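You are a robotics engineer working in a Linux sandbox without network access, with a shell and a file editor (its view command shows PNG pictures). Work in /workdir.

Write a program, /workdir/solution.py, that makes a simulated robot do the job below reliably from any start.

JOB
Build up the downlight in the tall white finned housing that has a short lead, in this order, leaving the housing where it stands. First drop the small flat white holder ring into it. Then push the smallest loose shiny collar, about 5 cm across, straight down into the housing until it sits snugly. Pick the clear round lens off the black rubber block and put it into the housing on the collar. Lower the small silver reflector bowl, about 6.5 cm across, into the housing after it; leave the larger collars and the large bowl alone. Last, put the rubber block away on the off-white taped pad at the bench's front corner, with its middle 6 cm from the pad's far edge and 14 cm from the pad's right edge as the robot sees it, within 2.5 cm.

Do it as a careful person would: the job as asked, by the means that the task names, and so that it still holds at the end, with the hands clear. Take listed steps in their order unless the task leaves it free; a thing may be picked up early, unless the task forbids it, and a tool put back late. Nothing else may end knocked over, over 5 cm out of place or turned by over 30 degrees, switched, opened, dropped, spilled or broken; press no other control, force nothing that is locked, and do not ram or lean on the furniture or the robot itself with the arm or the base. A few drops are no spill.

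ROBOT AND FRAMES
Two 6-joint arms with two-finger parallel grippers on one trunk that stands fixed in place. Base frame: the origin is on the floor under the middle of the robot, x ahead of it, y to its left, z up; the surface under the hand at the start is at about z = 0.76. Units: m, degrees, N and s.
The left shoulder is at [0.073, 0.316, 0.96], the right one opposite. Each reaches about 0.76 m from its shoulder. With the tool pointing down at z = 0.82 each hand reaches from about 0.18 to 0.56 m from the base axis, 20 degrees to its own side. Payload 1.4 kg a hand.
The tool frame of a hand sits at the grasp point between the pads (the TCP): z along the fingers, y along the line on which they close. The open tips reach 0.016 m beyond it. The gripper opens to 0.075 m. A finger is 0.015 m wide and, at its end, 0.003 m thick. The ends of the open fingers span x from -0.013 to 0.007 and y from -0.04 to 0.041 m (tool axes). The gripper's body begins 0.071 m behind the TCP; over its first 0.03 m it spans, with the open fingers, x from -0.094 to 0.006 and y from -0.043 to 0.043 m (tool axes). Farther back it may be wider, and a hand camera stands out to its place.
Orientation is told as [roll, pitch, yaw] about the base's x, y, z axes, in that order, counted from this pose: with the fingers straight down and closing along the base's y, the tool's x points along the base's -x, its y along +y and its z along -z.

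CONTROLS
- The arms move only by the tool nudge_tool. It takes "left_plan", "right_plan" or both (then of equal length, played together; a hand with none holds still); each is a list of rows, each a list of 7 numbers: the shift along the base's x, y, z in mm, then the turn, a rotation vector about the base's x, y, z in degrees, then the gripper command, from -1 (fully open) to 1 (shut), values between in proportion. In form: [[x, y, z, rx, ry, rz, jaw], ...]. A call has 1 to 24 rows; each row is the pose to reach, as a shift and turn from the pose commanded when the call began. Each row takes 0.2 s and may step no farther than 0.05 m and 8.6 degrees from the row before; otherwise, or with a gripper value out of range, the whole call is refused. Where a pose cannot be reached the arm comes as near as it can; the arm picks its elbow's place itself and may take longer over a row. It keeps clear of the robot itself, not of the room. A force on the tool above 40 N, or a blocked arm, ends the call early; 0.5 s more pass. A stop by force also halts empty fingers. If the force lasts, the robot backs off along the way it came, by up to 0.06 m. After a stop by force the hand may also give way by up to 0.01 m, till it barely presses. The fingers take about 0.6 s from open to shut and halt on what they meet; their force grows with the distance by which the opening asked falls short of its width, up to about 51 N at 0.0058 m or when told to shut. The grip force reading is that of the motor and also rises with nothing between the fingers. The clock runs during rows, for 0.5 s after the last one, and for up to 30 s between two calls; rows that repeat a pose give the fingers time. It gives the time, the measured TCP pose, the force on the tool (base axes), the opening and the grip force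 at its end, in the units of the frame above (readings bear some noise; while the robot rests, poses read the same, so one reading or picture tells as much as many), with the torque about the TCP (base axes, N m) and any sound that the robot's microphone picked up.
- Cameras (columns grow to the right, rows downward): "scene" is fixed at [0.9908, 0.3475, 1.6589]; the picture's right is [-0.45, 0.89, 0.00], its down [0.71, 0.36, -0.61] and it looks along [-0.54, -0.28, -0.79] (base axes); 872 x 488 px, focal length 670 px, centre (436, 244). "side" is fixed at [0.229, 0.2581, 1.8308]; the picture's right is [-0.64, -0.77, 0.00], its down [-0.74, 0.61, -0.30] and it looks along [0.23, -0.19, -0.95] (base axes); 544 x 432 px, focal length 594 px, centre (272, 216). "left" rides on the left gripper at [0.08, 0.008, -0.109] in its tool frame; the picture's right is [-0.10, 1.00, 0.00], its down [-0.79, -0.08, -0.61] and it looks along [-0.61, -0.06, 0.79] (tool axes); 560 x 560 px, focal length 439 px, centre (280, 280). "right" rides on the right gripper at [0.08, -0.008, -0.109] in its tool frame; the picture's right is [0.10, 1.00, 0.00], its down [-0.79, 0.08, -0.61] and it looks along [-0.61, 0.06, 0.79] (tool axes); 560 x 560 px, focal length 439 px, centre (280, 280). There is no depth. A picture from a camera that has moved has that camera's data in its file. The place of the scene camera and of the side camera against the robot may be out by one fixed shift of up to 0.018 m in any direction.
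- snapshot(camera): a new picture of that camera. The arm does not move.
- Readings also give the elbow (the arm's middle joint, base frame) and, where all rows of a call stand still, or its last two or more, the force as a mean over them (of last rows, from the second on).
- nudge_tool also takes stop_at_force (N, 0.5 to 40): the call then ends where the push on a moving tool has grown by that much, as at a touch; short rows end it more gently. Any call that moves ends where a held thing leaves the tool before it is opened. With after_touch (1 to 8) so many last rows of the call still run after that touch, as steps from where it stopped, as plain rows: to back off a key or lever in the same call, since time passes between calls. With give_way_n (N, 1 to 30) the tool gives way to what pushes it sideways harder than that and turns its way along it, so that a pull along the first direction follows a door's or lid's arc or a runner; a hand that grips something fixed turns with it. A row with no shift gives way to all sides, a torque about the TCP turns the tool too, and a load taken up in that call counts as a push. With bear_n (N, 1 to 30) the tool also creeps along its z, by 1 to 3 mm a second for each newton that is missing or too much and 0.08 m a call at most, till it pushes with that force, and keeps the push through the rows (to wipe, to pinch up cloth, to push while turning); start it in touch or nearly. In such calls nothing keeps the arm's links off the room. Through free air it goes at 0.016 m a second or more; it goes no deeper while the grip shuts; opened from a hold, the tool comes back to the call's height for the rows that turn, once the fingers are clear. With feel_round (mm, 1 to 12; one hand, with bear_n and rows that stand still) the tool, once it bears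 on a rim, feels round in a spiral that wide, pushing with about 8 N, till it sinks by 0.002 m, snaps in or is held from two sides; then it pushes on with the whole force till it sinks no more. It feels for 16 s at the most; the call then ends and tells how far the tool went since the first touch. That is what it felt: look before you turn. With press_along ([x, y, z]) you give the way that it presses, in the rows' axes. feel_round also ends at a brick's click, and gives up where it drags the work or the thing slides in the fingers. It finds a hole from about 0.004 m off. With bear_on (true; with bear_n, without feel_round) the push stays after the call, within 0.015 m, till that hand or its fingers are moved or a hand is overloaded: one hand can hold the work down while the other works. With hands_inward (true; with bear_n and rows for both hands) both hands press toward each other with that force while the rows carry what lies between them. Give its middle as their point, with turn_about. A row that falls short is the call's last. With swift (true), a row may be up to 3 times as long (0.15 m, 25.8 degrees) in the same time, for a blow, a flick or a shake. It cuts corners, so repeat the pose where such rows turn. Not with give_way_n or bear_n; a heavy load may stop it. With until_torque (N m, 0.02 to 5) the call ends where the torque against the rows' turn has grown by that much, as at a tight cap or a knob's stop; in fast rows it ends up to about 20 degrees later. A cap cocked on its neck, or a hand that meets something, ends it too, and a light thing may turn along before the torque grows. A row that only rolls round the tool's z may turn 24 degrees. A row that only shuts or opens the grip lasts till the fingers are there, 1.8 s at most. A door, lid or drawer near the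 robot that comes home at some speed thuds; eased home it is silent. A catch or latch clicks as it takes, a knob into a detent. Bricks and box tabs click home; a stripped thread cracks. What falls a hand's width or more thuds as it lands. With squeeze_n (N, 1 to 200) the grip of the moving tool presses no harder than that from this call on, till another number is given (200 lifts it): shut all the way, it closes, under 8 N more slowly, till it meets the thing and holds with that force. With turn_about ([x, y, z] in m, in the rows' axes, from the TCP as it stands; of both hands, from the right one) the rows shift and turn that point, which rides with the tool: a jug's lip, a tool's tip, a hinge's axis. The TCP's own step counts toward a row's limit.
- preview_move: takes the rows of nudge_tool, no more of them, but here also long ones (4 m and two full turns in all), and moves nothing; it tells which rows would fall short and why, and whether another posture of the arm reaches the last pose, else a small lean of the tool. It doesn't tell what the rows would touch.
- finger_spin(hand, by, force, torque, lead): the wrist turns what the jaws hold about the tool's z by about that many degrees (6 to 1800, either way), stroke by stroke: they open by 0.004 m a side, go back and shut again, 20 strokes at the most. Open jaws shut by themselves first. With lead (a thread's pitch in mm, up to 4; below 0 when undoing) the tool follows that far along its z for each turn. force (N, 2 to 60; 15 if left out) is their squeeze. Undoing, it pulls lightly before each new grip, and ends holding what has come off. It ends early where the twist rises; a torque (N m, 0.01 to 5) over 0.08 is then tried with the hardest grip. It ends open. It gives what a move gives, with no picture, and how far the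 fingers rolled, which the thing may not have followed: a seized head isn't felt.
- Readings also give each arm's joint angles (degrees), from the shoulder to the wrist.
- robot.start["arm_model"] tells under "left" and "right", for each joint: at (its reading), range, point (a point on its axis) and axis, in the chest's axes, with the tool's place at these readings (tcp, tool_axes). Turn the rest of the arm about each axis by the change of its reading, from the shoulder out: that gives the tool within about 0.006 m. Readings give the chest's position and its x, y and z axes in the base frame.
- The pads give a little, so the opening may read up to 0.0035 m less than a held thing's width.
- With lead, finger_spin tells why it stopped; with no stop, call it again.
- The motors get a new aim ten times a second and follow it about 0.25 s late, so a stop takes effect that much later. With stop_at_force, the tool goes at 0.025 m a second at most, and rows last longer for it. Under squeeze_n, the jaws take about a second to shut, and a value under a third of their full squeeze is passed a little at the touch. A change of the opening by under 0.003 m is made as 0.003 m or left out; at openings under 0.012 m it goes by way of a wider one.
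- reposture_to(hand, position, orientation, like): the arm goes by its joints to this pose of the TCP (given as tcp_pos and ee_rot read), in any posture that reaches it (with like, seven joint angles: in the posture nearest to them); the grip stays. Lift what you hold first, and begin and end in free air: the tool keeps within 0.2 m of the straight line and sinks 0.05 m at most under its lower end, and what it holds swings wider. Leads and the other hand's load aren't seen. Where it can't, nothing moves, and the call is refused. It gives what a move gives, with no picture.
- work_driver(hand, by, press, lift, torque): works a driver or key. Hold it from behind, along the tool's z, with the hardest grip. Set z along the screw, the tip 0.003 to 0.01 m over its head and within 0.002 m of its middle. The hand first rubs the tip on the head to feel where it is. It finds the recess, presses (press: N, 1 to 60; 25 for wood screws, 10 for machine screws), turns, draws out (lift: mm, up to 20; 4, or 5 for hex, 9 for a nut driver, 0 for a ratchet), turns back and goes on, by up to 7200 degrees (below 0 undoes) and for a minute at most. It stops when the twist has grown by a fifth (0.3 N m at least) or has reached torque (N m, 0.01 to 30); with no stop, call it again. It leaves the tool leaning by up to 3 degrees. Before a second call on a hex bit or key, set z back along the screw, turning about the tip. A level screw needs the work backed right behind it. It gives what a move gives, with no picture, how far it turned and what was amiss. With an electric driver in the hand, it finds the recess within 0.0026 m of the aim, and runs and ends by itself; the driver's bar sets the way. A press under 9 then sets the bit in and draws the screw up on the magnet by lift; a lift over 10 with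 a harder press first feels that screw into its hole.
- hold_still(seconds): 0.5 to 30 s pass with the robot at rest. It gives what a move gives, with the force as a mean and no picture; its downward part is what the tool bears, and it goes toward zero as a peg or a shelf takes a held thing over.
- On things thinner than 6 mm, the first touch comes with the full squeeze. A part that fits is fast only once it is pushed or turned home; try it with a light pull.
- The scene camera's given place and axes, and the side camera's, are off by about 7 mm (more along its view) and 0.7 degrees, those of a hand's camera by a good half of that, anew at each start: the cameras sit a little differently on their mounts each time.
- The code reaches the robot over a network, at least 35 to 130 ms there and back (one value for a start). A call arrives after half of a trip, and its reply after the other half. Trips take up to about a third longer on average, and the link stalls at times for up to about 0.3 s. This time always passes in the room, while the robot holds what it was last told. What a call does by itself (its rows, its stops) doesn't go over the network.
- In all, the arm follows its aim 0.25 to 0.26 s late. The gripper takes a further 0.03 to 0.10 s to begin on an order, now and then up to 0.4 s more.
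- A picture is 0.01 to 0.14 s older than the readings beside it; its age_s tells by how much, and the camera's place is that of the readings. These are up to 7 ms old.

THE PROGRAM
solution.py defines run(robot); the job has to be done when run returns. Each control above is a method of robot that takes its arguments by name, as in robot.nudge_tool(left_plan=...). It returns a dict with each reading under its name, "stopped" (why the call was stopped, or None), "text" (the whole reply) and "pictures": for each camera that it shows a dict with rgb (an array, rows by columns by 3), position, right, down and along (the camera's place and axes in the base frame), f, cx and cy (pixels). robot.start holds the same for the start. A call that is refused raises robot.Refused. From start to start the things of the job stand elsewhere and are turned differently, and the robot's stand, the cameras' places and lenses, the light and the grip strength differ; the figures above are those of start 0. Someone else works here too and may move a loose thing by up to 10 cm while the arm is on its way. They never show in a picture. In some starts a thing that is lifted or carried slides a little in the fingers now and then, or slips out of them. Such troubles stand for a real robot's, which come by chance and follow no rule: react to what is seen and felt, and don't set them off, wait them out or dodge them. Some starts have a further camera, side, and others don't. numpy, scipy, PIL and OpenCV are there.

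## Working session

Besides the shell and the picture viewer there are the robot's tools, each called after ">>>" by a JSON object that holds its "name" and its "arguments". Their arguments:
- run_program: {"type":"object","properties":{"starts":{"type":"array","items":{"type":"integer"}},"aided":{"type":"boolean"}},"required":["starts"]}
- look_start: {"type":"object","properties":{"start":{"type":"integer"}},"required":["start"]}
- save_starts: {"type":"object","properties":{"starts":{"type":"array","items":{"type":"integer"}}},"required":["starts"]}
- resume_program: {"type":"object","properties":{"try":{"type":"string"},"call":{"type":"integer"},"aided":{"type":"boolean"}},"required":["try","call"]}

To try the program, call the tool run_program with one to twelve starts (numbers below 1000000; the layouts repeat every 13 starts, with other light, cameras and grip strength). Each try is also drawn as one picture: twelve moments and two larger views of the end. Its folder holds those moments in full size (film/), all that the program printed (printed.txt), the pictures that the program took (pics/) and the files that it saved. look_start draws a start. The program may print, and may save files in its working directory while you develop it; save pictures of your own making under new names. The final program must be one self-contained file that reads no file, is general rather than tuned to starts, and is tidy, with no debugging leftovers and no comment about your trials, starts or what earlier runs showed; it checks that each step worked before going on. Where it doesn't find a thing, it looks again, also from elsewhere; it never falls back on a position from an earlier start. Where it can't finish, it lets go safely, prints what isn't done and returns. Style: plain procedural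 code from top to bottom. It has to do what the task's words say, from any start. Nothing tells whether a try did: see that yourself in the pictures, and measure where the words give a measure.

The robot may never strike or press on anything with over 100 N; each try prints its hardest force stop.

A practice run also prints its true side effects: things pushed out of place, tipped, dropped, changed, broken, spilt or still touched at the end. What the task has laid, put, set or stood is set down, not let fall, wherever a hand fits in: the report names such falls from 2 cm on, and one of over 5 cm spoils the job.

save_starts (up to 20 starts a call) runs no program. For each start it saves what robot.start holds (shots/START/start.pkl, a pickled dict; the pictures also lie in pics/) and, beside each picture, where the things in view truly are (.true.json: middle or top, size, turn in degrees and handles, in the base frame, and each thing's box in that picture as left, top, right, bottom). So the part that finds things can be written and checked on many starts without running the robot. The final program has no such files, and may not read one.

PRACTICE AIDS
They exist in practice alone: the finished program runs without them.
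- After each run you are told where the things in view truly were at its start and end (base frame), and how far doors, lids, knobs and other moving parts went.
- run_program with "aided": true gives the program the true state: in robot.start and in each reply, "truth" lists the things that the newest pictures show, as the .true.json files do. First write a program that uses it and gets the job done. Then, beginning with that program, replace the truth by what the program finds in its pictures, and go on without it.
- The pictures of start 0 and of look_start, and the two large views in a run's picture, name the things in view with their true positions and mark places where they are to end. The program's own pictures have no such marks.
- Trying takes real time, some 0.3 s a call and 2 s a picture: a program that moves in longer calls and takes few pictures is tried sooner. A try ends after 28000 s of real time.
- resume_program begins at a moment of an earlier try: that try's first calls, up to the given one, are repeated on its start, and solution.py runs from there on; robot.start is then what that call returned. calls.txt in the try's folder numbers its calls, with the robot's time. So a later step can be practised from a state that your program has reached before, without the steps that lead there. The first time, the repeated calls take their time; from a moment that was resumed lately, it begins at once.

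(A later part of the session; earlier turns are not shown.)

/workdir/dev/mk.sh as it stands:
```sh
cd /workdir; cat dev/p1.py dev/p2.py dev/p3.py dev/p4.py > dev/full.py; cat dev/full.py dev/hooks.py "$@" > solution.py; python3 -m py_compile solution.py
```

```bash
cd /workdir; cat dev/p3.py
```

```text
# ---------------------------------------------------------------- pictures

def as_view(picture):
    grey = cv2.GaussianBlur(np.asarray(picture["rgb"], np.float32).mean(2), (0, 0), 0.8)
    return dict(grey=grey, slopes=np.gradient(grey)[::-1], free=np.ones(grey.shape, np.uint8), f=picture["f"],
                centre=np.array([picture["cx"], picture["cy"]]) - 0.5, position=np.array(picture["position"], float),
                axes=np.array([picture["right"], picture["down"], picture["along"]], float))


def project(view, points):
    local = (points - view["position"]) @ view["axes"].T
    return view["centre"] + view["f"] * local[..., :2] / np.maximum(local[..., 2:], 1e-3)


def sample(image, pixels):
    return map_coordinates(image, [pixels[..., 1], pixels[..., 0]], order=1, mode="constant")


def cover(view, points, margin=5):
    """Marks the part of the picture that the hull of the points takes up as hidden."""
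    hull = cv2.convexHull(np.clip(project(view, points), -3000, 3000).astype(np.int32))
    cv2.fillConvexPoly(view["free"], hull, 0)
    cv2.polylines(view["free"], [hull], True, 0, 2 * margin)


def hide(view, name, top):
    """Returns the view without what the thing takes up in it."""
    view, thing = dict(view, free=view["free"].copy()), THINGS[name]
    cover(view, np.vstack([top + (thing["radius"] + 0.0015) * ring_of(16) - drop * UP for drop in (0, thing["height"])]), 2)
    return view


def hand_view(arm):
    """A picture from the hand, with the camera's pose corrected and the gripper masked."""
    view = as_view(arm["robot"].snapshot(camera=arm["side"])["pictures"][arm["side"]])
    position, rotation = view["position"] + view["axes"].T @ arm["camera"][0], view["axes"].T @ arm["camera"][1]
    tool = arm["lean"] @ rotation @ TOOL_DOWN
    view["position"] = position + arm["lean"] @ (view["position"] - position) + tool @ arm["mount"]
    view["axes"] = view["axes"] @ arm["lean"].T
    view.update(tcp=position, tool=tool, gap=float(reading(arm, "finger_gap")))
    for side in (-1, 1):
        for k in range(len(FINGER) - 1):
            cover(view, position + finger_corners(FINGER[k:k + 2], view["gap"], side) @ tool.T)
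    cover(view, position + box([-0.094, 0.007], [-0.07, 0.07], [-0.052, -0.1]) @ tool.T)
    return view


def normals(view, points, tangents, outward):
    pixels = project(view, points)
    along = project(view, points + 1e-4 * tangents) - pixels
    across = np.stack([along[:, 1], -along[:, 0]], 1) / (np.linalg.norm(along, axis=1)[:, None] + 1e-12)
    side = np.sum(across * (project(view, points + 1e-4 * outward) - pixels), 1)
    return pixels, across * np.sign(side)[:, None]


def nearest_edges(view, pixels, across, polarity, reach):
    """Looks along each normal for the nearest edge that runs the right way. Returns the edges and their strength."""
    offsets = np.arange(-reach - 0.25, reach + 0.3, 0.25)
    places = pixels[:, None] + offsets[:, None] * across[:, None]
    x, y = (sample(slope, places) for slope in view["slopes"])
    slope, skew = x * across[:, :1] + y * across[:, 1:], np.abs(x * across[:, 1:] - y * across[:, :1])
    slope = np.where(polarity[:, None] == 0, np.abs(slope), slope * polarity[:, None])
    before, peak, after = slope[:, :-2], slope[:, 1:-1], slope[:, 2:]
    strength = peak * (peak >= before) * (peak > after) * (skew[:, 1:-1] < 0.4 * peak)
    best = np.arange(len(pixels)), np.argmax(np.sqrt(np.clip(strength, 0, 12)) * np.exp(-(offsets[1:-1] / reach) ** 2), 1)
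    fine = 0.5 * (before - after)[best] / np.minimum((before - 2 * peak + after)[best], -1e-6)
    return pixels + (offsets[1:-1][best[1]] + 0.25 * np.clip(fine, -1, 1))[:, None] * across, strength[best]


def fit_edges(view, outline, guess, spread, reaches, slack=1.0):
    """Fits outline(values) -> (points, tangents, outward, polarity, visible) to the picture's edges.

    The rows of spread are the likely errors of the guess.
    Returns the values and the share of the visible outline that lies on an edge.
    """
    values, used = np.array(guess, float), np.zeros(len(spread))
    for reach in reaches:
        points, tangents, outward, polarity, visible = outline(values)
        pixels, across = normals(view, points, tangents, outward)
        seen = visible & (sample(view["free"], pixels) > 0)
        edges, strength = nearest_edges(view, pixels, across, polarity, reach)
        weight, scale = seen * np.clip(strength / 4 - 0.25, 0, 1), max(0.35, reach / 5)
        slopes = np.array([np.sum((project(view, outline(values + 0.01 * step)[0]) - pixels) * across, 1)
                           for step in spread]).T / 0.01
        miss, change = np.sum((pixels - edges) * across, 1), np.zeros(len(spread))
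        for _ in range(5):
            robust = weight / (1 + ((miss + slopes @ change) / scale) ** 2) / (3 * scale) ** 2
            change = np.linalg.solve(slopes.T @ (slopes * robust[:, None]) + np.eye(len(spread)),
                                     -slopes.T @ (robust * miss) - used)
        values, used = values + change @ spread, used + change
    good = seen & (strength > 2) & (np.abs(miss + slopes @ change) < slack)
    return values, good.sum() / max(seen.sum(), 0.4 * visible.sum(), 1)


def best_fit(view, outline, starts, shifts, spread):
    """Tries each start of an outline at every shift, and fits the few that match the picture's edges best."""
    x, y = view["slopes"]
    steep = np.hypot(x, y) + 1e-3
    strong, disc = np.clip(steep / 3 - 0.33, 0, 1) * view["free"], cv2.getStructuringElement(cv2.MORPH_ELLIPSE, (5, 5))
    facing = np.array([cv2.dilate(strong * np.clip(((x * a + y * b) / steep - 0.87) / 0.1, 0, 1), disc)
                       for a, b, _ in ring_of(16).tolist()])
    matches = []
    for start in starts:
        points, tangents, outward, polarity, visible = outline(start)
        keep = np.flatnonzero(visible)[::2]
        across = normals(view, points, tangents, outward)[1][keep] * np.where(polarity[keep] < 0, -1, 1)[:, None]
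        way = np.round(np.arctan2(across[:, 1], across[:, 0]) * 8 / np.pi).astype(int) % 16
        pixels = np.clip(np.round(project(view, points[keep] + shifts[:, None])), 0, np.array(x.shape[::-1]) - 1).astype(int)
        scores = np.maximum(*(facing[k, pixels[..., 1], pixels[..., 0]]
                              for k in (way, (way + 8 * (polarity[keep] == 0)) % 16))).mean(1)
        matches += [(scores[k], np.r_[start[:3] + shifts[k], start[3:]]) for k in np.argsort(-scores)[:3]]
    starts = [start for _, start in sorted(matches, key=lambda match: -match[0])[:8]] + starts[:1]
    return max((fit_edges(view, outline, start, spread, (5, 4, 3, 2, 2)) for start in starts), key=lambda fit: fit[1])


def calibrate_mount(arm, view):
    """Finds where the hand's camera sits from the outline of the open fingers."""
    rows = []
    for side in (-1, 1):
        corners = np.array([(-0.019, 0, -0.004), (0.001, 0, 0.016), (0.007, 0, 0.016), (0.007, 0.0025, 0.016),
                            (0.007, 0.0066, -0.004)])
        corners = (corners + [0, view["gap"] / 2, 0]) * [1, side, 1]
        outward = [(0, -side, 0), (0, -side, 0), (0, 0, 1), (0, side, 0)]
        for a, b, out, count in zip(corners, corners[1:], outward, (14, 4, 4, 14)):
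            rows += [(a + (b - a) * (k + 0.5) / count, (b - a) / np.linalg.norm(b - a), out) for k in range(count)]
    points, tangents, outward = (np.array(column) @ view["tool"].T for column in zip(*rows))
    ones = np.ones(len(points))

    def outline(shift):
        return view["tcp"] + points + shift, tangents, outward, ones, ones > 0

    view = dict(view, free=np.ones_like(view["free"]))
    side = np.arange(-12, 13) * 0.001
    shift, quality = best_fit(view, outline, [np.zeros(3)], box(side, side, side[::3]) @ view["axes"], 0.01 * np.eye(3))
    if quality > 0.6:
        arm["mount"] = arm["mount"] - view["tool"].T @ shift
    return quality > 0.6


def round_outline(view, thing, circles):
    """The circles of a round thing as a function of (place, tilt about x and y, unused yaw)."""
    spokes = ring_of(72)
    local = np.vstack([radius * spokes + height * UP for radius, height, _ in circles])
    outward = np.vstack([spokes] * len(circles))
    tangents = np.cross(UP, outward)
    polarity = np.repeat([circle[2] for circle in circles], len(spokes))

    def outline(values):
        rotation = turn([values[3], values[4], 0])
        points = values[:3] + local @ rotation.T
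        rays, visible = (view["position"] - points) @ rotation, np.ones(len(local), bool)
        for height, radius in thing.get("solid", []):
            passing = local + rays * ((height - local[:, 2]) / rays[:, 2])[:, None]
            visible &= (height <= local[:, 2]) | (np.hypot(*passing.T[:2]) > radius + 0.001)
        return points, tangents @ rotation.T, outward @ rotation.T, polarity, visible

    return outline


def block_outline(view):
    """The silhouette of the block as a function of (place, tilt about x and y, yaw)."""
    rows = []
    for along, first, second in (np.roll(np.eye(3), k, 0) for k in range(3)):
        for a, b in ((first, second), (first, -second), (-first, second), (-first, -second)):
            rows += [((a + b + share * along) * (BLOCK - 0.001) / 2 - BLOCK * UP / 2, along, a, b)
                     for share in np.linspace(-0.85, 0.85, int(along @ BLOCK / 0.0025))]
    columns = [np.array(column) for column in zip(*rows)]

    def outline(values):
        rotation = turn([values[3], values[4], 0]) @ turn([0, 0, values[5]])
        local, tangents, a, b = (column @ rotation.T for column in columns)
        rays = view["position"] - values[:3] - local
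        return values[:3] + local, tangents, a + b, np.ones(len(a)), np.sum(rays * a, 1) * np.sum(rays * b, 1) < 0

    return outline


def outlines_of(view, name):
    if name == "block":
        return [block_outline(view)]
    thing = THINGS[name]
    return [round_outline(view, thing, thing[face]) for face in ("circles", "underside") if face in thing]


def best_of(fits):
    """The best fit of a thing: its place, its tilt, its yaw and how much of its outline fits."""
    values, quality = max(fits, key=lambda fit: fit[1])
    return dict(top=values[:3], tilt=np.r_[values[3:5], 0], yaw=values[5], quality=quality)


def measure_standing(view, name, guess, span, depth=0.016, tilt=3.0):
    """Fits a thing that stands about level, within span of a guess across the line of sight and depth in height."""
    distance = np.linalg.norm(guess - view["position"])
    sight, pitch = (guess - view["position"]) / distance, 3.5 * distance / view["f"]
    steep = min(sight[2], -0.3)
    side, along = (np.arange(-round(extent / step), round(extent / step) + 1) * step
                   for extent, step in ((span, pitch), (-depth / steep, 0.008)))
    level = view["axes"][:2] - np.outer(view["axes"][:2, 2] / steep, sight)
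    shifts = box(side, side, along) @ np.vstack([level, sight])
    starts = [np.r_[guess, 0, 0, yaw] for yaw in (range(-90, 90, 6) if name == "block" else [0])]
    spread = np.diag([0.02, 0.02, max(depth, 0.0003), tilt, tilt, 10])
    return best_of(best_fit(view, outline, starts, shifts, spread) for outline in outlines_of(view, name))


def measure_inside(view, housing, name):
    """Fits a part on its seat, as seen through the housing's mouth. Returns how far off the middle it lies, or None."""
    upright, mouth = turn(housing["tilt"]), np.zeros_like(view["free"])
    cv2.fillConvexPoly(mouth, project(view, housing["top"] + MOUTH * ring_of(36) @ upright.T).astype(np.int32), 1)
    view, seat = dict(view, free=view["free"] & mouth), housing["top"] - THINGS[name]["seat"] * upright @ UP
    if name == "reflector":
        # Its outline is much like the lens's, but its light side covers the dark gap round the collar.
        part = measure_standing(view, name, seat, 0.005, depth=0.001, tilt=2.0)
        bands = (project(view, housing["top"] - 0.02 * UP + radius * ring_of(72)) for radius in (0.027, 0.0335))
        inner, outer = (np.median(sample(view["grey"], band)[sample(view["free"], band) > 0]) for band in bands)
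        there = inner > outer
    else:
        part = measure_standing(view, name, seat, 0.016 if name == "ring" else 0.012, depth=0.004)
        there = part["quality"] > (0.7 if name == "lens" else 0.45)
    if there and name == "collar":
        # The bare ring has edges that pass for the collar's.
        ring = housing["top"] - THINGS["ring"]["seat"] * upright @ UP
        there = measure_standing(view, "ring", ring, 0.016, depth=0.004)["quality"] < 0.66
    return upright.T @ (part["top"] - seat) * FLAT if there else None


def measure_held(view, name, guess, axis, enough):
    """Fits a thing in the fingers. Unless enough of it fits as before, it has shifted with the pads or slid down them."""
    closing, outlines = view["tool"][:, 1], outlines_of(view, name)
    before = np.r_[guess, turn_onto(UP, axis)[:2], np.degrees(np.arctan2(-closing[0], closing[1]))]
    still = np.diag([1e-4, 1e-4, 1e-4, 0.2, 0.2, 3])
    found = best_of((before, fit_edges(view, outline, before, still, (2, 2), 1.5)[1]) for outline in outlines)
    if found["quality"] > enough:
        return found
    # Too little of the smaller parts shows to tell their distance from the camera, so they keep their place outward.
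    ways, spread = np.array([closing, UP, np.cross(closing, UP)]), np.diag([0.002, 0.002, 0.002, 1.5, 1.5, 3.0])
    spread[:3, :3] = ways * [[0.002], [0.002], [0.002 if name in ("reflector", "block") else 0.00015]]
    shifts = box(np.arange(-3, 4), np.arange(-6, 4), [0]) @ ways * 0.001
    return best_of(best_fit(view, outline, [before], shifts, spread) for outline in outlines)


def top_view(view, image, low, size, height, cell):
    """The picture as seen from straight above, for things at the given height."""
    x, y = np.mgrid[:size[0], :size[1]] * cell
    pixels = project(view, np.stack([x + low[0], y + low[1], np.full(x.shape, height)], -1)).astype(np.float32)
    return cv2.remap(image, pixels[..., 0], pixels[..., 1], cv2.INTER_LINEAR)


def search(view, name, top, low, high, cell=0.0015):
    """Places between two corners where the picture looks like the thing, as (score, place), the best first."""
    size, layers, total = tuple(int(n) for n in (np.subtract(high, low) / cell)), {}, 0
    fineness = cell * view["f"] / (view["position"][2] - top)
    grey = cv2.GaussianBlur(view["grey"], (0, 0), max(0.1, 0.3 * fineness))
    for cue, radius, height, width, weight in THINGS[name]["looks"]:
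        if height not in layers:
            light = cv2.GaussianBlur(np.log(top_view(view, grey, low, size, top + height, cell) + 15), (0, 0), 0.6)
            free = cv2.erode(top_view(view, view["free"], low, size, top + height, cell), np.ones((5, 5)))
            dark = np.minimum((cv2.morphologyEx(light, cv2.MORPH_CLOSE, np.ones((47, 47))) - light) / 0.4, 1)
            layers[height] = dark, np.array(np.gradient(light)), free.astype(np.float32)
        dark, slopes, free = layers[height]
        half = int((radius + 3 * width) / cell) + 2
        spokes = np.mgrid[-half:half + 1, -half:half + 1].astype(np.float32)
        length = np.maximum(np.hypot(*spokes), 1e-3)
        band = np.exp(-0.5 * ((length * cell - radius) / width) ** 2)
        band /= band.sum()
        steep = np.hypot(*slopes)
        pairs = dict(edge=zip(slopes / np.maximum(steep, 0.05), band * spokes / length),
                     busy=[(np.minimum(steep / 0.08, 1), band)], dark=[(dark, band)])[cue]
        share = cv2.filter2D(free, -1, band, borderType=cv2.BORDER_CONSTANT)
        value = sum(cv2.filter2D(image * free, -1, kernel, borderType=cv2.BORDER_CONSTANT) for image, kernel in pairs)
        total = total + np.where(share > 0.35, weight * value / np.maximum(share, 0.7 if cue == "edge" else 0.1), -9)
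    peaks = np.argwhere((total == maximum_filter(total, 25)) & (total > 0.45))
    return sorted(((float(total[tuple(peak)]), np.r_[low + peak * cell, top]) for peak in peaks), key=lambda p: -p[0])


def pad_goal(view):
    """Where the block belongs as this picture has it, from the pad's far and right edges; None if they don't show."""
    low, size, cell = np.array([0.05, -0.65]), (190, 250), 0.004
    free = top_view(view, view["free"], low, size, PAD_TOP, cell).astype(np.float32)
    light = np.log(top_view(view, view["grey"], low, size, PAD_TOP, cell) + 15)
    light = np.clip(light - np.median(light[free > 0]), -0.1, 0.5) * free
    grid, matches = np.moveaxis(np.mgrid[-60:61, -60:61] * cell, 0, -1), []
    for yaw in range(-30, 31, 5):
        beyond = (np.abs(grid @ turn([0, 0, yaw])[:2, :2]) - PAD / 2).max(-1)
        inner, outer = (beyond < 0) & (beyond > -0.04), (beyond > 0) & (beyond < 0.03)
        score = cv2.filter2D(light, -1, (inner / inner.sum() - outer / outer.sum()).astype(np.float32))
        matches.append((score.max(), *(low + cell * np.array(np.unravel_index(score.argmax(), size))), yaw))
    score, *guess = max(matches)
    shares = np.linspace(-0.9, 0.9, 50)[:, None]
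    outward = np.repeat([[1.0, 0, 0], [0, -1.0, 0], [0, 1.0, 0]], len(shares), 0)
    tangents = np.cross(UP, outward)
    unit = outward + np.vstack([shares] * 3) * tangents

    def outline(values):
        rotation = turn([0, 0, values[2]])
        points = np.r_[values[:2], PAD_TOP] + unit * np.r_[PAD[0], values[3], 0] / 2 @ rotation.T
        return points, tangents @ rotation.T, outward @ rotation.T, -np.ones(len(unit)), np.ones(len(unit), bool)

    values, quality = fit_edges(view, outline, np.r_[guess, PAD[1]], np.diag([0.02, 0.02, 5, 0.015]), (8, 6, 4, 3, 2), 1.5)
    if score < 0.12 or quality < 0.45:
        return None
    return np.r_[values[:2], PAD_TOP] + turn([0, 0, values[2]]) @ ([PAD[0] / 2, -values[3] / 2, 0] + FROM_PAD_EDGES)
```

```bash
cd /workdir; sed -n 1,300p dev/p4.py
```

```text
# ---------------------------------------------------------------- finding things

def fixed_views(site):
    """New pictures from the fixed cameras, shifted to agree with what the hand has measured."""
    views = {}
    for camera, shift in site["shifts"].items():
        views[camera] = as_view(site["robot"].snapshot(camera=camera)["pictures"][camera])
        views[camera]["position"] += shift
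    return views


def levels(name):
    """The heights at which the top of a loose thing can be."""
    top = BENCH + THINGS[name]["height"]
    return [top + BLOCK[2], top] if name == "lens" else [top]


def sightings(view, name, low, high):
    """Places between two corners where a loose thing seems to stand, as (score, place), the best first."""
    hits = [hit for top in levels(name) for hit in search(view, name, top, low, high)]
    if name == "block":
        # Much else is as dark as the block, so its outline has to decide.
        depth, tilt = (0.016, 1.5) if "tcp" in view else (0.0, 0.01)
        fits = [measure_standing(view, name, place, 0.015, depth, tilt) for _, place in hits[:8]]
        hits = [(fit["quality"], fit["top"]) for fit in fits if fit["quality"] > 0.55]
    return sorted(hits, key=lambda hit: -hit[0])


def survey(site, views):
    """Lists where each thing still on the bench may be, the likeliest place first, and notes the clear cases."""
    places, taken = {}, []
    for name in site["loose"]:
        hits = [hit for view in views for hit in sightings(view, name, *WORK_AREA)]
        places[name] = []
        for score, place in sorted(hits, key=lambda hit: -hit[0]):
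            near = min(level_distance(place, site[side]["shoulder"]) for side in site["hands"][name]) < REACH
            if near and all(level_distance(place, other) > 0.035 for other in places[name] + taken):
                if score > 0.8 and not places[name]:
                    taken.append(place)
                    if name not in site["places"] or level_distance(place, site["places"][name]) > 0.025:
                        site["places"][name] = place
                places[name].append(place)
    return places


def confirm(arm, view, name, guess, span, level=True, enough=0.62):
    """Measures a standing thing from the hand. As it stands level, its seeming tilt tells how the hand leans."""
    found = measure_standing(view, name, guess, span, tilt=4.0 if level else 1.5)
    correction = turn(-found["tilt"])
    found["top"] = view["tcp"] + correction @ (found["top"] - view["tcp"])
    # A larger thing of the same shape fits too, but seems to float above the bench.
    floating = min(abs(found["top"][2] - top) for top in levels(name)) / np.linalg.norm(found["top"] - view["position"])
    if found["quality"] < (0.75 if name == "block" else enough) or floating > 0.17:
        return None
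    if level:
        arm["lean"] = correction @ arm["lean"]
    return found


def bench_view(arm):
    """The hand's picture without what it holds."""
    view = hand_view(arm)
    if not arm["calibrated"] and view["gap"] > 0.05 and not arm["load"]:
        arm["calibrated"] = calibrate_mount(arm, view)
        view = hand_view(arm) if arm["calibrated"] else view
    return hide(view, arm["load"]["name"], load_top(arm)) if arm["load"] else view


def locate(arm, site, name):
    """Finds a thing on the bench, moving the hand to one outlook after another till it shows. None if it doesn't."""
    for outlook in OUTLOOKS:
        if outlook:
            with suppress(arm["robot"].Refused):
                look_at(arm, arm["shoulder"] * FLAT + turn([0, 0, outlook[0] * arm["inward"]]) @ [outlook[1], 0, BENCH + 0.1])
        views = list(fixed_views(site).values()) + ([bench_view(arm)] if outlook else [])
        for place in survey(site, views)[name][:2]:
            if level_distance(place, arm["shoulder"]) > REACH:
                continue
            with suppress(arm["robot"].Refused):
                look_at(arm, place)
            view = bench_view(arm)
            hits = sightings(view, name, np.maximum(place[:2] - 0.17, WORK_AREA[0]), place[:2] + 0.17)
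            for guess, span in [(near, 0.006) for _, near in hits[:2]] + [(place, 0.035)]:
                found = confirm(arm, view, name, guess, span, level=name == "housing")
                if found:
                    site["places"][name] = found["top"]
                    return found
    return None


def register(site, housing):
    """Shifts the fixed cameras so that they see the housing where the hand has measured it."""
    for camera, view in fixed_views(site).items():
        hits = search(view, "housing", levels("housing")[0], housing[:2] - 0.11, housing[:2] + 0.11)
        if hits and level_distance(hits[0][1], housing) < 0.05:
            site["shifts"][camera] = site["shifts"][camera] + (housing - hits[0][1]) * FLAT


# ---------------------------------------------------------------- picking up and setting down

def grip_attitude(arm, site, name, top, yaw, tilt, swings):
    """The attitude nearest to the wished one that the arm reaches and that keeps the hand off the other things."""
    depth, gap = THINGS[name]["grip"][:2]
    others = [(site["places"][other], THINGS[other]["radius"]) for other in site["loose"]
              if other != name and other in site["places"]]
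    options = []
    for swing in swings:
        for change in (0, -6, 6, -12, 12, 18):
            rotation = attitude(yaw + swing, tilt + change)
            points = top - depth * UP + hand_points(gap, rotation)
            room = min([np.maximum(np.hypot(*(points - place).T[:2]) - radius, points[:, 2] - place[2] - 0.008).min()
                        for place, radius in others] + [1.0])
            options.append((abs(swing) / 30 + abs(change) / 4 + max(0, 0.012 - room) * 800, rotation))
    for _, rotation in sorted(options, key=lambda option: option[0]):
        if inverse(arm, top + 0.036 * UP, rotation)[1] and inverse(arm, top - depth * UP, rotation)[1]:
            return rotation
    raise RuntimeError(f"the {name} is out of reach")


def holds(arm, name):
    return abs(reading(arm, "finger_gap") - THINGS[name]["grip"][3]) < 0.0027


def load_top(arm):
    tip, rotation = tip_pose(arm)
    return tip + rotation @ arm["load"]["offset"]


def see_load(arm, view, enough=0.4):
    """Measures how the held thing sits in the fingers: its top and its axis, both in the hand's frame."""
    load, (tip, rotation) = arm["load"], tip_pose(arm)
    if not holds(arm, load["name"]):
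        raise RuntimeError(f"the {load['name']} is no longer in the fingers")
    found = measure_held(view, load["name"], load_top(arm), rotation @ load["axis"], enough)
    if found["quality"] < 0.3:
        raise RuntimeError(f"the {load['name']} sits badly in the fingers")
    if load["name"] == "ring":
        # Taken off the bench, it sits at the very ends of the fingers. If it seems higher, it is farther along the sight.
        sight = found["top"] - view["position"]
        found["top"] = found["top"] + sight * min(0.0, tip[2] + 0.004 - found["top"][2]) / sight[2]
    load.update(offset=rotation.T @ (found["top"] - tip), axis=rotation.T @ turn(found["tilt"]) @ UP)


def take(arm, site, name, found, tilt):
    """Picks a thing up, looking at it anew at each stage of the way down, and checks that it came along."""
    depth, entry, grip, held = THINGS[name]["grip"]
    top, yaw, swings = found["top"], bearing(arm, found["top"]), (0, 20, -20, 40, -40, 65, -65, 90, -90)
    tilt = max(tilt, least_tilt(arm, top))
    if name == "block" or name == "lens" and top[2] > BENCH + BLOCK[2] / 2 + 0.003:
        if name == "lens":
            found = measure_standing(hide(bench_view(arm), "lens", top), "block", top - 0.003 * UP, 0.016, 0.004, 1.0)
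        yaw, swings = yaw + (found["yaw"] - yaw + 90) % 180 - 90, (0, 12, -12)
    rotation = grip_attitude(arm, site, name, top, yaw, tilt, swings)
    ahead, wedge = THINGS[name].get("ahead", 0.0) * np.cross(rotation[:, 1], UP), rotation @ attitude(0, -UPRIGHT) @ UP
    set_gap(arm, max(entry, 0.052))
    travel(arm, top + 0.036 * UP, rotation)
    for height, allowed in ((0.011, 0.025), (-depth, 0.012)):
        found = confirm(arm, bench_view(arm), name, top, 0.025)
        if not found or level_distance(found["top"], top) > allowed or not arm["calibrated"]:
            raise RuntimeError(f"the {name} is not to be seen under the hand")
        top = found["top"]
        if entry < 0.052 and height > 0:
            set_gap(arm, entry)
        tip = top + ahead + height * wedge / wedge[2]
        move(arm, tip, rotation)
        settle(arm, tip, 0.002, tries=3)
    set_gap(arm, grip, squeeze_n=THINGS[name]["squeeze"])
    for _ in range(3):
        # The reflector is held from inside. The fingers taper, so their opening tells if they are deep enough to hold it firmly.
        shallow = reading(arm, "finger_gap") - held
        if name == "reflector" and 0.0015 < abs(shallow) < 0.007:
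            tip = tip * FLAT + (tip_pose(arm)[0][2] - shallow) * UP
            set_gap(arm, entry)
            trim(arm, tip - tip_pose(arm)[0])
            set_gap(arm, grip)
    if not holds(arm, name):
        set_gap(arm, entry)
        raise RuntimeError(f"the fingers missed the {name}")
    tip, facing = tip_pose(arm)
    arm["load"] = dict(name=name, offset=facing.T @ (top - tip), axis=facing.T @ UP, origin=top, rotation=facing, tilt=tilt)
    move(arm, tip + 0.02 * UP, rotation)
    see_load(arm, hand_view(arm), enough=1.0)


def release(arm, gap):
    """Lets the load go. Fingers that jam against a wall close again and, if they still hold it, open a little higher."""
    held = reading(arm, "finger_gap")
    for _ in range(4):
        set_gap(arm, gap)
        if reading(arm, "finger_gap") < min(gap - 0.0008, held + 0.006):
            set_gap(arm, held - 0.004)
        if abs(reading(arm, "finger_gap") - held) > 0.002:
            arm["load"] = None
            return
        trim(arm, 0.003 * UP)
    raise RuntimeError(f"the fingers would not let go of the {arm['load']['name']}")


def set_down(arm, top, rotation):
    load = arm["load"]
    travel(arm, top + 0.04 * UP - rotation @ load["offset"], rotation)
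    see_load(arm, hand_view(arm))
    tip = top - rotation @ load["offset"]
    move(arm, tip + 0.015 * UP, rotation)
    settle(arm, tip + 0.015 * UP, 0.002, tries=2)
    touch_down(arm, tip[2] - 0.03)
    release(arm, THINGS[load["name"]]["grip"][1])
    rise(arm)


def let_go(arm):
    """Frees the hand after a mishap: what it still holds goes back to where it was taken from."""
    load = arm["load"]
    for _ in range(8):
        # Fingers that have lost their load take a while to shut.
        gap = reading(arm, "finger_gap")
        arm["reply"] = arm["robot"].hold_still(seconds=1.0)
        if abs(reading(arm, "finger_gap") - gap) < 0.0006:
            break
    try:
        if load and abs(reading(arm, "finger_gap") - THINGS[load["name"]]["grip"][2]) > 0.0015:
            tip = load["origin"] - load["rotation"] @ load["offset"]
            if level_distance(tip, tip_pose(arm)[0]) > 0.012 or tip_pose(arm)[0][2] > tip[2] + 0.05:
                travel(arm, tip + 0.04 * UP, load["rotation"])
            touch_down(arm, tip[2] + 0.002)
            release(arm, THINGS[load["name"]]["grip"][1])
    except (RuntimeError, arm["robot"].Refused) as trouble:
        print("while setting it back:", trouble)
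    arm["load"] = None
    for _ in range(3):
        with suppress(RuntimeError, arm["robot"].Refused):
            rise(arm)
            set_gap(arm, FULL_GAP)
            return


# ---------------------------------------------------------------- the housing

def depth_that_fits(gap, rotation, aside, room):
    """How far under the rim the fingertips can go, aside of its middle, while the widening fingers keep some room."""
    points = hand_points(gap, rotation) + aside * FLAT
    radii = np.hypot(*points.T[:2])
    return points[(radii > MOUTH - room) & (radii < THINGS["housing"]["radius"] + 0.008), 2].min()


def waist(arm):
    """Where the held part is widest: the middle of its lowest circle."""
    load = arm["load"]
    return load_top(arm) + min(height for _, height, _ in THINGS[load["name"]]["circles"]) * tip_pose(arm)[1] @ load["axis"]


def see_rim(arm, site, view, span):
    """Measures the housing's rim anew. Returns whether it showed."""
    found = confirm(arm, view, "housing", site["places"]["housing"], span, enough=0.5)
    if found:
        site["places"]["housing"] = found["top"]
    return bool(found)


def line_up(arm, site, aside, within, dip=0):
    """Brings the held part just over the housing's mouth: centred but for aside, and level but for a dip away from aside."""
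    load, rotation = arm["load"], None
    height, dipped = THINGS[load["name"]]["height"], turn(dip * np.cross(aside, UP) / (np.linalg.norm(aside) + 1e-9))
    hover = height + THINGS[load["name"]]["radius"] * np.radians(dip) + 0.006
    for _ in range(12):
        if rotation is None:
            rim = site["places"]["housing"]
            rotation = usual = dipped @ attitude(bearing(arm, rim), least_tilt(arm, rim, load["tilt"] + dip) - dip)
            travel(arm, rim + (hover + 0.01) * UP - rotation @ load["offset"], rotation)
        view = hand_view(arm)
        see_load(arm, view)
        if not see_rim(arm, site, hide(view, load["name"], load_top(arm)), 0.02):
            if not locate(arm, site, "housing"):
                raise RuntimeError("the housing is not to be seen")
            rotation = None
            continue
        (tip, facing), rim = tip_pose(arm), site["places"]["housing"]
        righting = turn_onto(facing @ load["axis"], dipped @ UP)
        miss = (rim + aside - waist(arm)) * FLAT + (rim[2] + hover - load_top(arm)[2]) * UP
        righted, askew = turn(righting) @ facing, np.linalg.norm(righting) / (2 if height < 0.01 else 1)
        if askew > 4 and np.linalg.norm(turn_between(usual, righted)) < 25 and inverse(arm, tip + 0.01 * UP, righted)[1]:
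            rotation = righted
            move(arm, rim + (hover + 0.004) * UP - rotation @ load["offset"], rotation)
        elif askew > 8:
            raise RuntimeError(f"the {load['name']} hangs askew")
        elif np.linalg.norm(miss) > 0.012:
            move(arm, tip + miss, rotation)
        elif not -0.005 < miss[2] < 0.003:
            trim(arm, miss)
        elif np.hypot(*miss[:2]) > within:
            trim(arm, miss * FLAT)
        else:
            return
    raise RuntimeError(f"the {load['name']} would not line up with the housing")


def sink_loose(arm, site, aside, within):
    """Takes a part with play down to its seat, or as far as the fingers fit, and centres it there by the camera."""
    load, (tip, rotation) = arm["load"], tip_pose(arm)
    thing, offset = THINGS[load["name"]], rotation @ load["offset"]
```

```bash
cd /workdir; sed -n 300,561p dev/p4.py
```

```text
    thing, offset = THINGS[load["name"]], rotation @ load["offset"]
    depth = min(thing["seat"] + offset[2], depth_that_fits(thing["loosen"], rotation, aside - offset, 0.002))
    move(arm, tip * FLAT + (site["places"]["housing"][2] - depth + 0.003) * UP, rotation)
    # Joints that still strain toward their aims would shift as the fingers open.
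    relax(arm)
    for attempt in range(12):
        if not see_rim(arm, site, hand_view(arm), 0.008):
            return False
        rim = site["places"]["housing"]
        miss, above = (rim + aside - waist(arm)) * FLAT, tip_pose(arm)[0][2] - rim[2] + depth
        if abs(above - 0.001) > 0.003 + 0.0004 * attempt:
            trim(arm, miss - above * UP)
            relax(arm)
        elif np.linalg.norm(miss) > within * (1 + attempt / 6):
            trim(arm, miss)
        else:
            return True
    return False


def sink_close(arm, site, aside):
    """Takes a part that barely fits down to its seat. Returns whether it got there.

    Its low edge dips into the mouth and is drawn back against the wall, which centres it. Then it is levelled.
    """
    load, rim = arm["load"], site["places"]["housing"]
    for _ in range(3):
        if waist(arm)[2] > rim[2] + 0.0075:
            trim(arm, rim + 0.0065 * UP + aside - waist(arm))
    trim(arm, (rim - 0.004 * aside / np.linalg.norm(aside) - waist(arm)) * FLAT)
    for _ in range(2):
        if waist(arm)[2] > rim[2] - 0.007:
            trim(arm, (rim[2] - 0.011 - waist(arm)[2]) * UP)
    if waist(arm)[2] > rim[2] - 0.007:
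        return False
    facing = tip_pose(arm)[1]
    level = turn(turn_onto(facing @ load["axis"], UP)) @ facing
    seat = rim - THINGS[load["name"]]["seat"] * UP - level @ load["offset"]
    move(arm, seat + 0.014 * UP, level)
    trim(arm, seat + 0.002 * UP - tip_pose(arm)[0])
    touch_down(arm, seat[2] - 0.006)
    return tip_pose(arm)[0][2] < seat[2] + 0.006


def put_in(arm, site, name):
    """Takes the held part down into the housing, lets it go there and draws the fingers out."""
    for swerve in SWERVES:
        if name == "reflector":
            aside = 0.0025 * turn([0, 0, bearing(arm, site["places"]["housing"]) + swerve])[:, 0]
            line_up(arm, site, aside, 0.0015, DIP)
            sunk = sink_close(arm, site, aside)
        else:
            # The collar's skirt has to pass over the ring, wherever that lies, and has little play round it.
            farthest, within = (0.006, 0.0005) if name == "collar" else (0.002, 0.001)
            line_up(arm, site, np.zeros(3), 0.0025)
            sunk = sink_loose(arm, site, clipped(site["aside"], farthest), within)
        if not holds(arm, name):
            raise RuntimeError(f"the {name} is no longer in the fingers")
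        if sunk:
            if name == "lens":
                # It has to land softly to stay on the collar's narrow top.
                (tip, rotation), rim = tip_pose(arm), site["places"]["housing"]
                touch_down(arm, rim[2] + 0.002 - depth_that_fits(THINGS[name]["loosen"], rotation, tip - rim, 0.0))
            release(arm, THINGS[name]["loosen"])
            if name in ("ring", "collar"):
                set_gap(arm, 0.0)
                if reading(arm, "finger_gap") > 0.01:
                    set_gap(arm, THINGS[name]["loosen"])
            rise(arm, site["places"]["housing"][2] + 0.015)
            return
    raise RuntimeError(f"the {name} would not go into the housing")


def reach_in(arm, site, aside, depth):
    """Brings the shut fingertips just over a place in the housing, and returns that place."""
    rim = site["places"]["housing"]
    rotation = attitude(bearing(arm, rim), least_tilt(arm, rim))
    set_gap(arm, 0.0)
    travel(arm, rim + 0.012 * UP, rotation)
    for height, span in ((0.008, 0.02), (0.003, 0.008)):
        if not see_rim(arm, site, hand_view(arm), span):
            raise RuntimeError("the housing is not to be seen")
        place = site["places"]["housing"] + aside - depth * UP
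        if height > 0.005:
            move(arm, place + height * UP, rotation)
        settle(arm, place + height * UP, 0.0015, tries=3)
    return place


def press_collar(arm, site, aside):
    """Pushes the collar straight down with the shut fingertips, as long as they stay on its top."""
    top = reach_in(arm, site, aside, THINGS["collar"]["seat"])
    for force in PUSHES:
        push_down(arm, force)
        if level_distance(tip_pose(arm)[0], top) > 0.009:
            break
    relax(arm)
    rise(arm, site["places"]["housing"][2] + 0.015)


def centre_ring(arm, site, aside):
    """Draws the ring to the middle by its hole. This deep, the fingers nearly fill the mouth and can't go far aside."""
    rim, depth = site["places"]["housing"], THINGS["ring"]["seat"]
    middle = turn([0, 0, bearing(arm, rim)])[:, 0] * depth * np.radians(least_tilt(arm, rim) - UPRIGHT)
    start = middle + clipped(aside - middle, 0.007)
    touch_down(arm, reach_in(arm, site, start, depth)[2] - 0.008)
    tip, rotation = tip_pose(arm)
    end = middle - clipped(0.3 * aside + middle, 0.007)
    move(arm, tip + end - start + 0.0005 * UP, rotation)
    rise(arm, site["places"]["housing"][2] + 0.015)


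def centre_collar(arm, site, aside):
    """Drags the collar to the middle, with the shut fingertips resting on its top."""
    reach_in(arm, site, aside, THINGS["collar"]["seat"])
    push_down(arm, PUSHES[0])
    goal = tip_pose(arm)[0] - 0.8 * aside
    for _ in range(5):
        miss = (goal - tip_pose(arm)[0]) * FLAT
        if -miss @ aside < 0.001 * np.linalg.norm(aside):
            break
        trim(arm, clipped(miss, 0.005))
    relax(arm)
    rise(arm, site["places"]["housing"][2] + 0.015)


def look_inside(arm, site, name):
    """Looks down into the housing. Returns how far off the middle the part lies there, or None if it doesn't."""
    for _ in range(2):
        look_at(arm, site["places"]["housing"], into=True)
        view = hand_view(arm)
        housing = measure_standing(view, "housing", site["places"]["housing"], 0.035)
        if housing["quality"] > 0.5:
            return measure_inside(view, housing, name)
        if not locate(arm, site, "housing"):
            break
    raise RuntimeError("the housing is not to be seen")


def build_in(arm, site, name):
    """Gets one part onto its seat, looking into the housing after each step for what is still to do."""
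    pressed, drags = False, 0
    for attempt in range(TRIES):
        try:
            aside = look_inside(arm, site, name) if attempt else None
            if aside is None:
                found = locate(arm, site, name)
                if not found:
                    return False
                tilt = max(least_tilt(arm, site["places"]["housing"]), least_tilt(arm, found["top"]))
                take(arm, site, name, found, tilt)
                site["places"].pop(name)
                put_in(arm, site, name)
            elif not pressed and drags < 2 and np.linalg.norm(aside) > THINGS[name].get("astray", np.inf):
                drags += 1
                (centre_ring if name == "ring" else centre_collar)(arm, site, aside)
            elif name == "collar" and not pressed:
                press_collar(arm, site, aside)
                pressed = True
            else:
                site["aside"] = aside
                site["loose"].remove(name)
                return True
        except (RuntimeError, arm["robot"].Refused) as trouble:
            print(f"{name}: {trouble}")
            let_go(arm)
    return False


# ---------------------------------------------------------------- the block

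def block_and_goal(views):
    """The block's place and its goal on the pad, as the mean over the pictures that show both. None for what doesn't show."""
    goals, pairs = [], []
    for view in views:
        goal = pad_goal(view)
        if goal is None:
            continue
        goals.append(goal)
        # Nothing else on the pad is dark, so less of the block has to show there.
        hits = [place for score, place in sightings(view, "block", *WORK_AREA)
                if score > 0.75 or level_distance(place, goal) < 0.04]
        if hits:
            pairs.append((hits[0], goal))
    if pairs:
        return np.mean(pairs, 0)
    return None, np.mean(goals, 0) if goals else None


def look_at_pad(site):
    """Looks with the fixed cameras. If the pad doesn't show, the right arm makes way and the left hand looks too."""
    left, right = site["left"], site["right"]
    block, goal = block_and_goal(fixed_views(site).values())
    if goal is not None:
        return block, goal
    rest(right, joint_angles(right)[0])
    travel(left, left["shoulder"] * FLAT + turn([0, 0, -55]) @ [0.38, 0, BENCH + 0.25], attitude(-55, 20))
    view = bench_view(left)
    rest(left, -30)
    return block_and_goal([view, *fixed_views(site).values()])


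def put_block_away(site):
    """Carries the block to the pad, measures where it has come to lie and moves it again till that is right."""
    left, right = site["left"], site["right"]
    site["loose"].append("block")
    rest(left, -30)
    for _ in range(TRIES):
        block, goal = look_at_pad(site)
        if goal is None:
            return False
        if block is not None and level_distance(block, goal) < 0.015:
            return True
        arm, shoulder = (left, -30) if least_tilt(left, goal) < 42 else (right, 40)
        try:
            if arm is right and joint_angles(arm)[0] < 20:
                rest(arm, joint_angles(arm)[0])
                rest(arm, shoulder)
            found = locate(arm, site, "block")
            if not found or block is None and level_distance(found["top"], goal) < 0.015:
                rest(arm, shoulder)
                return bool(found)
            tilt = max(least_tilt(arm, goal), least_tilt(arm, found["top"]))
            take(arm, site, "block", found, tilt)
            origin = arm["load"]["origin"]
            if block is None or level_distance(origin, block) > 0.03:
                block = origin * FLAT + levels("block")[0] * UP
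            set_down(arm, goal + origin - block + BLOCK[2] * UP, attitude(bearing(arm, goal), tilt))
        except (RuntimeError, arm["robot"].Refused) as trouble:
            print(f"block: {trouble}")
            let_go(arm)
        rest(arm, shoulder)
    return False


# ---------------------------------------------------------------- the job

def run(robot):
    left, right = new_arm(robot, "left"), new_arm(robot, "right")
    left["inward"], right["inward"] = -1, 1
    site = dict(robot=robot, left=left, right=right, places={}, aside=np.zeros(3),
                loose=["housing", "ring", "reflector", "lens", "collar"],
                hands={name: ["left", "right"] if name == "block" else ["left"] for name in THINGS},
                shifts={camera: np.zeros(3) for camera in ("scene", "side") if camera in robot.start["pictures"]})
    to_do = PARTS + ["block"]
    try:
        if tip_pose(right)[0][1] > -0.25:
            rest(right, joint_angles(right)[0])
        housing = locate(left, site, "housing")
        if housing:
            register(site, housing["top"])
            while to_do and (put_block_away(site) if to_do[0] == "block" else build_in(left, site, to_do[0])):
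                to_do.pop(0)
    except (RuntimeError, ValueError, robot.Refused) as trouble:
        print("stopped:", trouble)
    if to_do:
        for arm in (left, right):
            if arm["load"] or arm is left:
                let_go(arm)
        print("not done:", ", ".join(to_do))
    else:
        print("done")
```

```bash
cd /workdir; sh dev/mk.sh; cp dev/full.py solution.py; cp dev/full.py dev/final_v12.py; for k in 1 2 3 4; do cp dev/p$k.py dev/p${k}_v12.py; done; python3 -m py_compile solution.py; diff dev/final_v11.py solution.py; grep -n "open(\|truth\|dbg" solution.py
```

```text
342c342,345
<     drive(arm, np.array([shoulder, -28, 100, 85, 90, 0]))
---
>     start, end = joint_angles(arm), np.array([shoulder, -28, 100, 85, 90, 0])
>     for share in (0.5, 1.0):
>         with suppress(arm["robot"].Refused):
>             drive(arm, start + share * (end - start))
971c974
< def sink_loose(arm, site, aside):
---
> def sink_loose(arm, site, aside, within):
977c980,982
<     for attempt in range(9):
---
>     # Joints that still strain toward their aims would shift as the fingers open.
>     relax(arm)
>     for attempt in range(12):
982c987
<         if abs(above - 0.001) > 0.003 + 0.0005 * attempt:
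---
>         if abs(above - 0.001) > 0.003 + 0.0004 * attempt:
984c989,990
<         elif np.linalg.norm(miss) > 0.001 + 0.0002 * attempt:
---
>             relax(arm)
>         elif np.linalg.norm(miss) > within * (1 + attempt / 6):
1022a1029,1030
>             # The collar's skirt has to pass over the ring, wherever that lies, and has little play round it.
>             farthest, within = (0.006, 0.0005) if name == "collar" else (0.002, 0.001)
1024c1032
<             sunk = sink_loose(arm, site, clipped(site["aside"], 0.006 if name == "collar" else 0.002))
---
>             sunk = sink_loose(arm, site, clipped(site["aside"], farthest), within)
```

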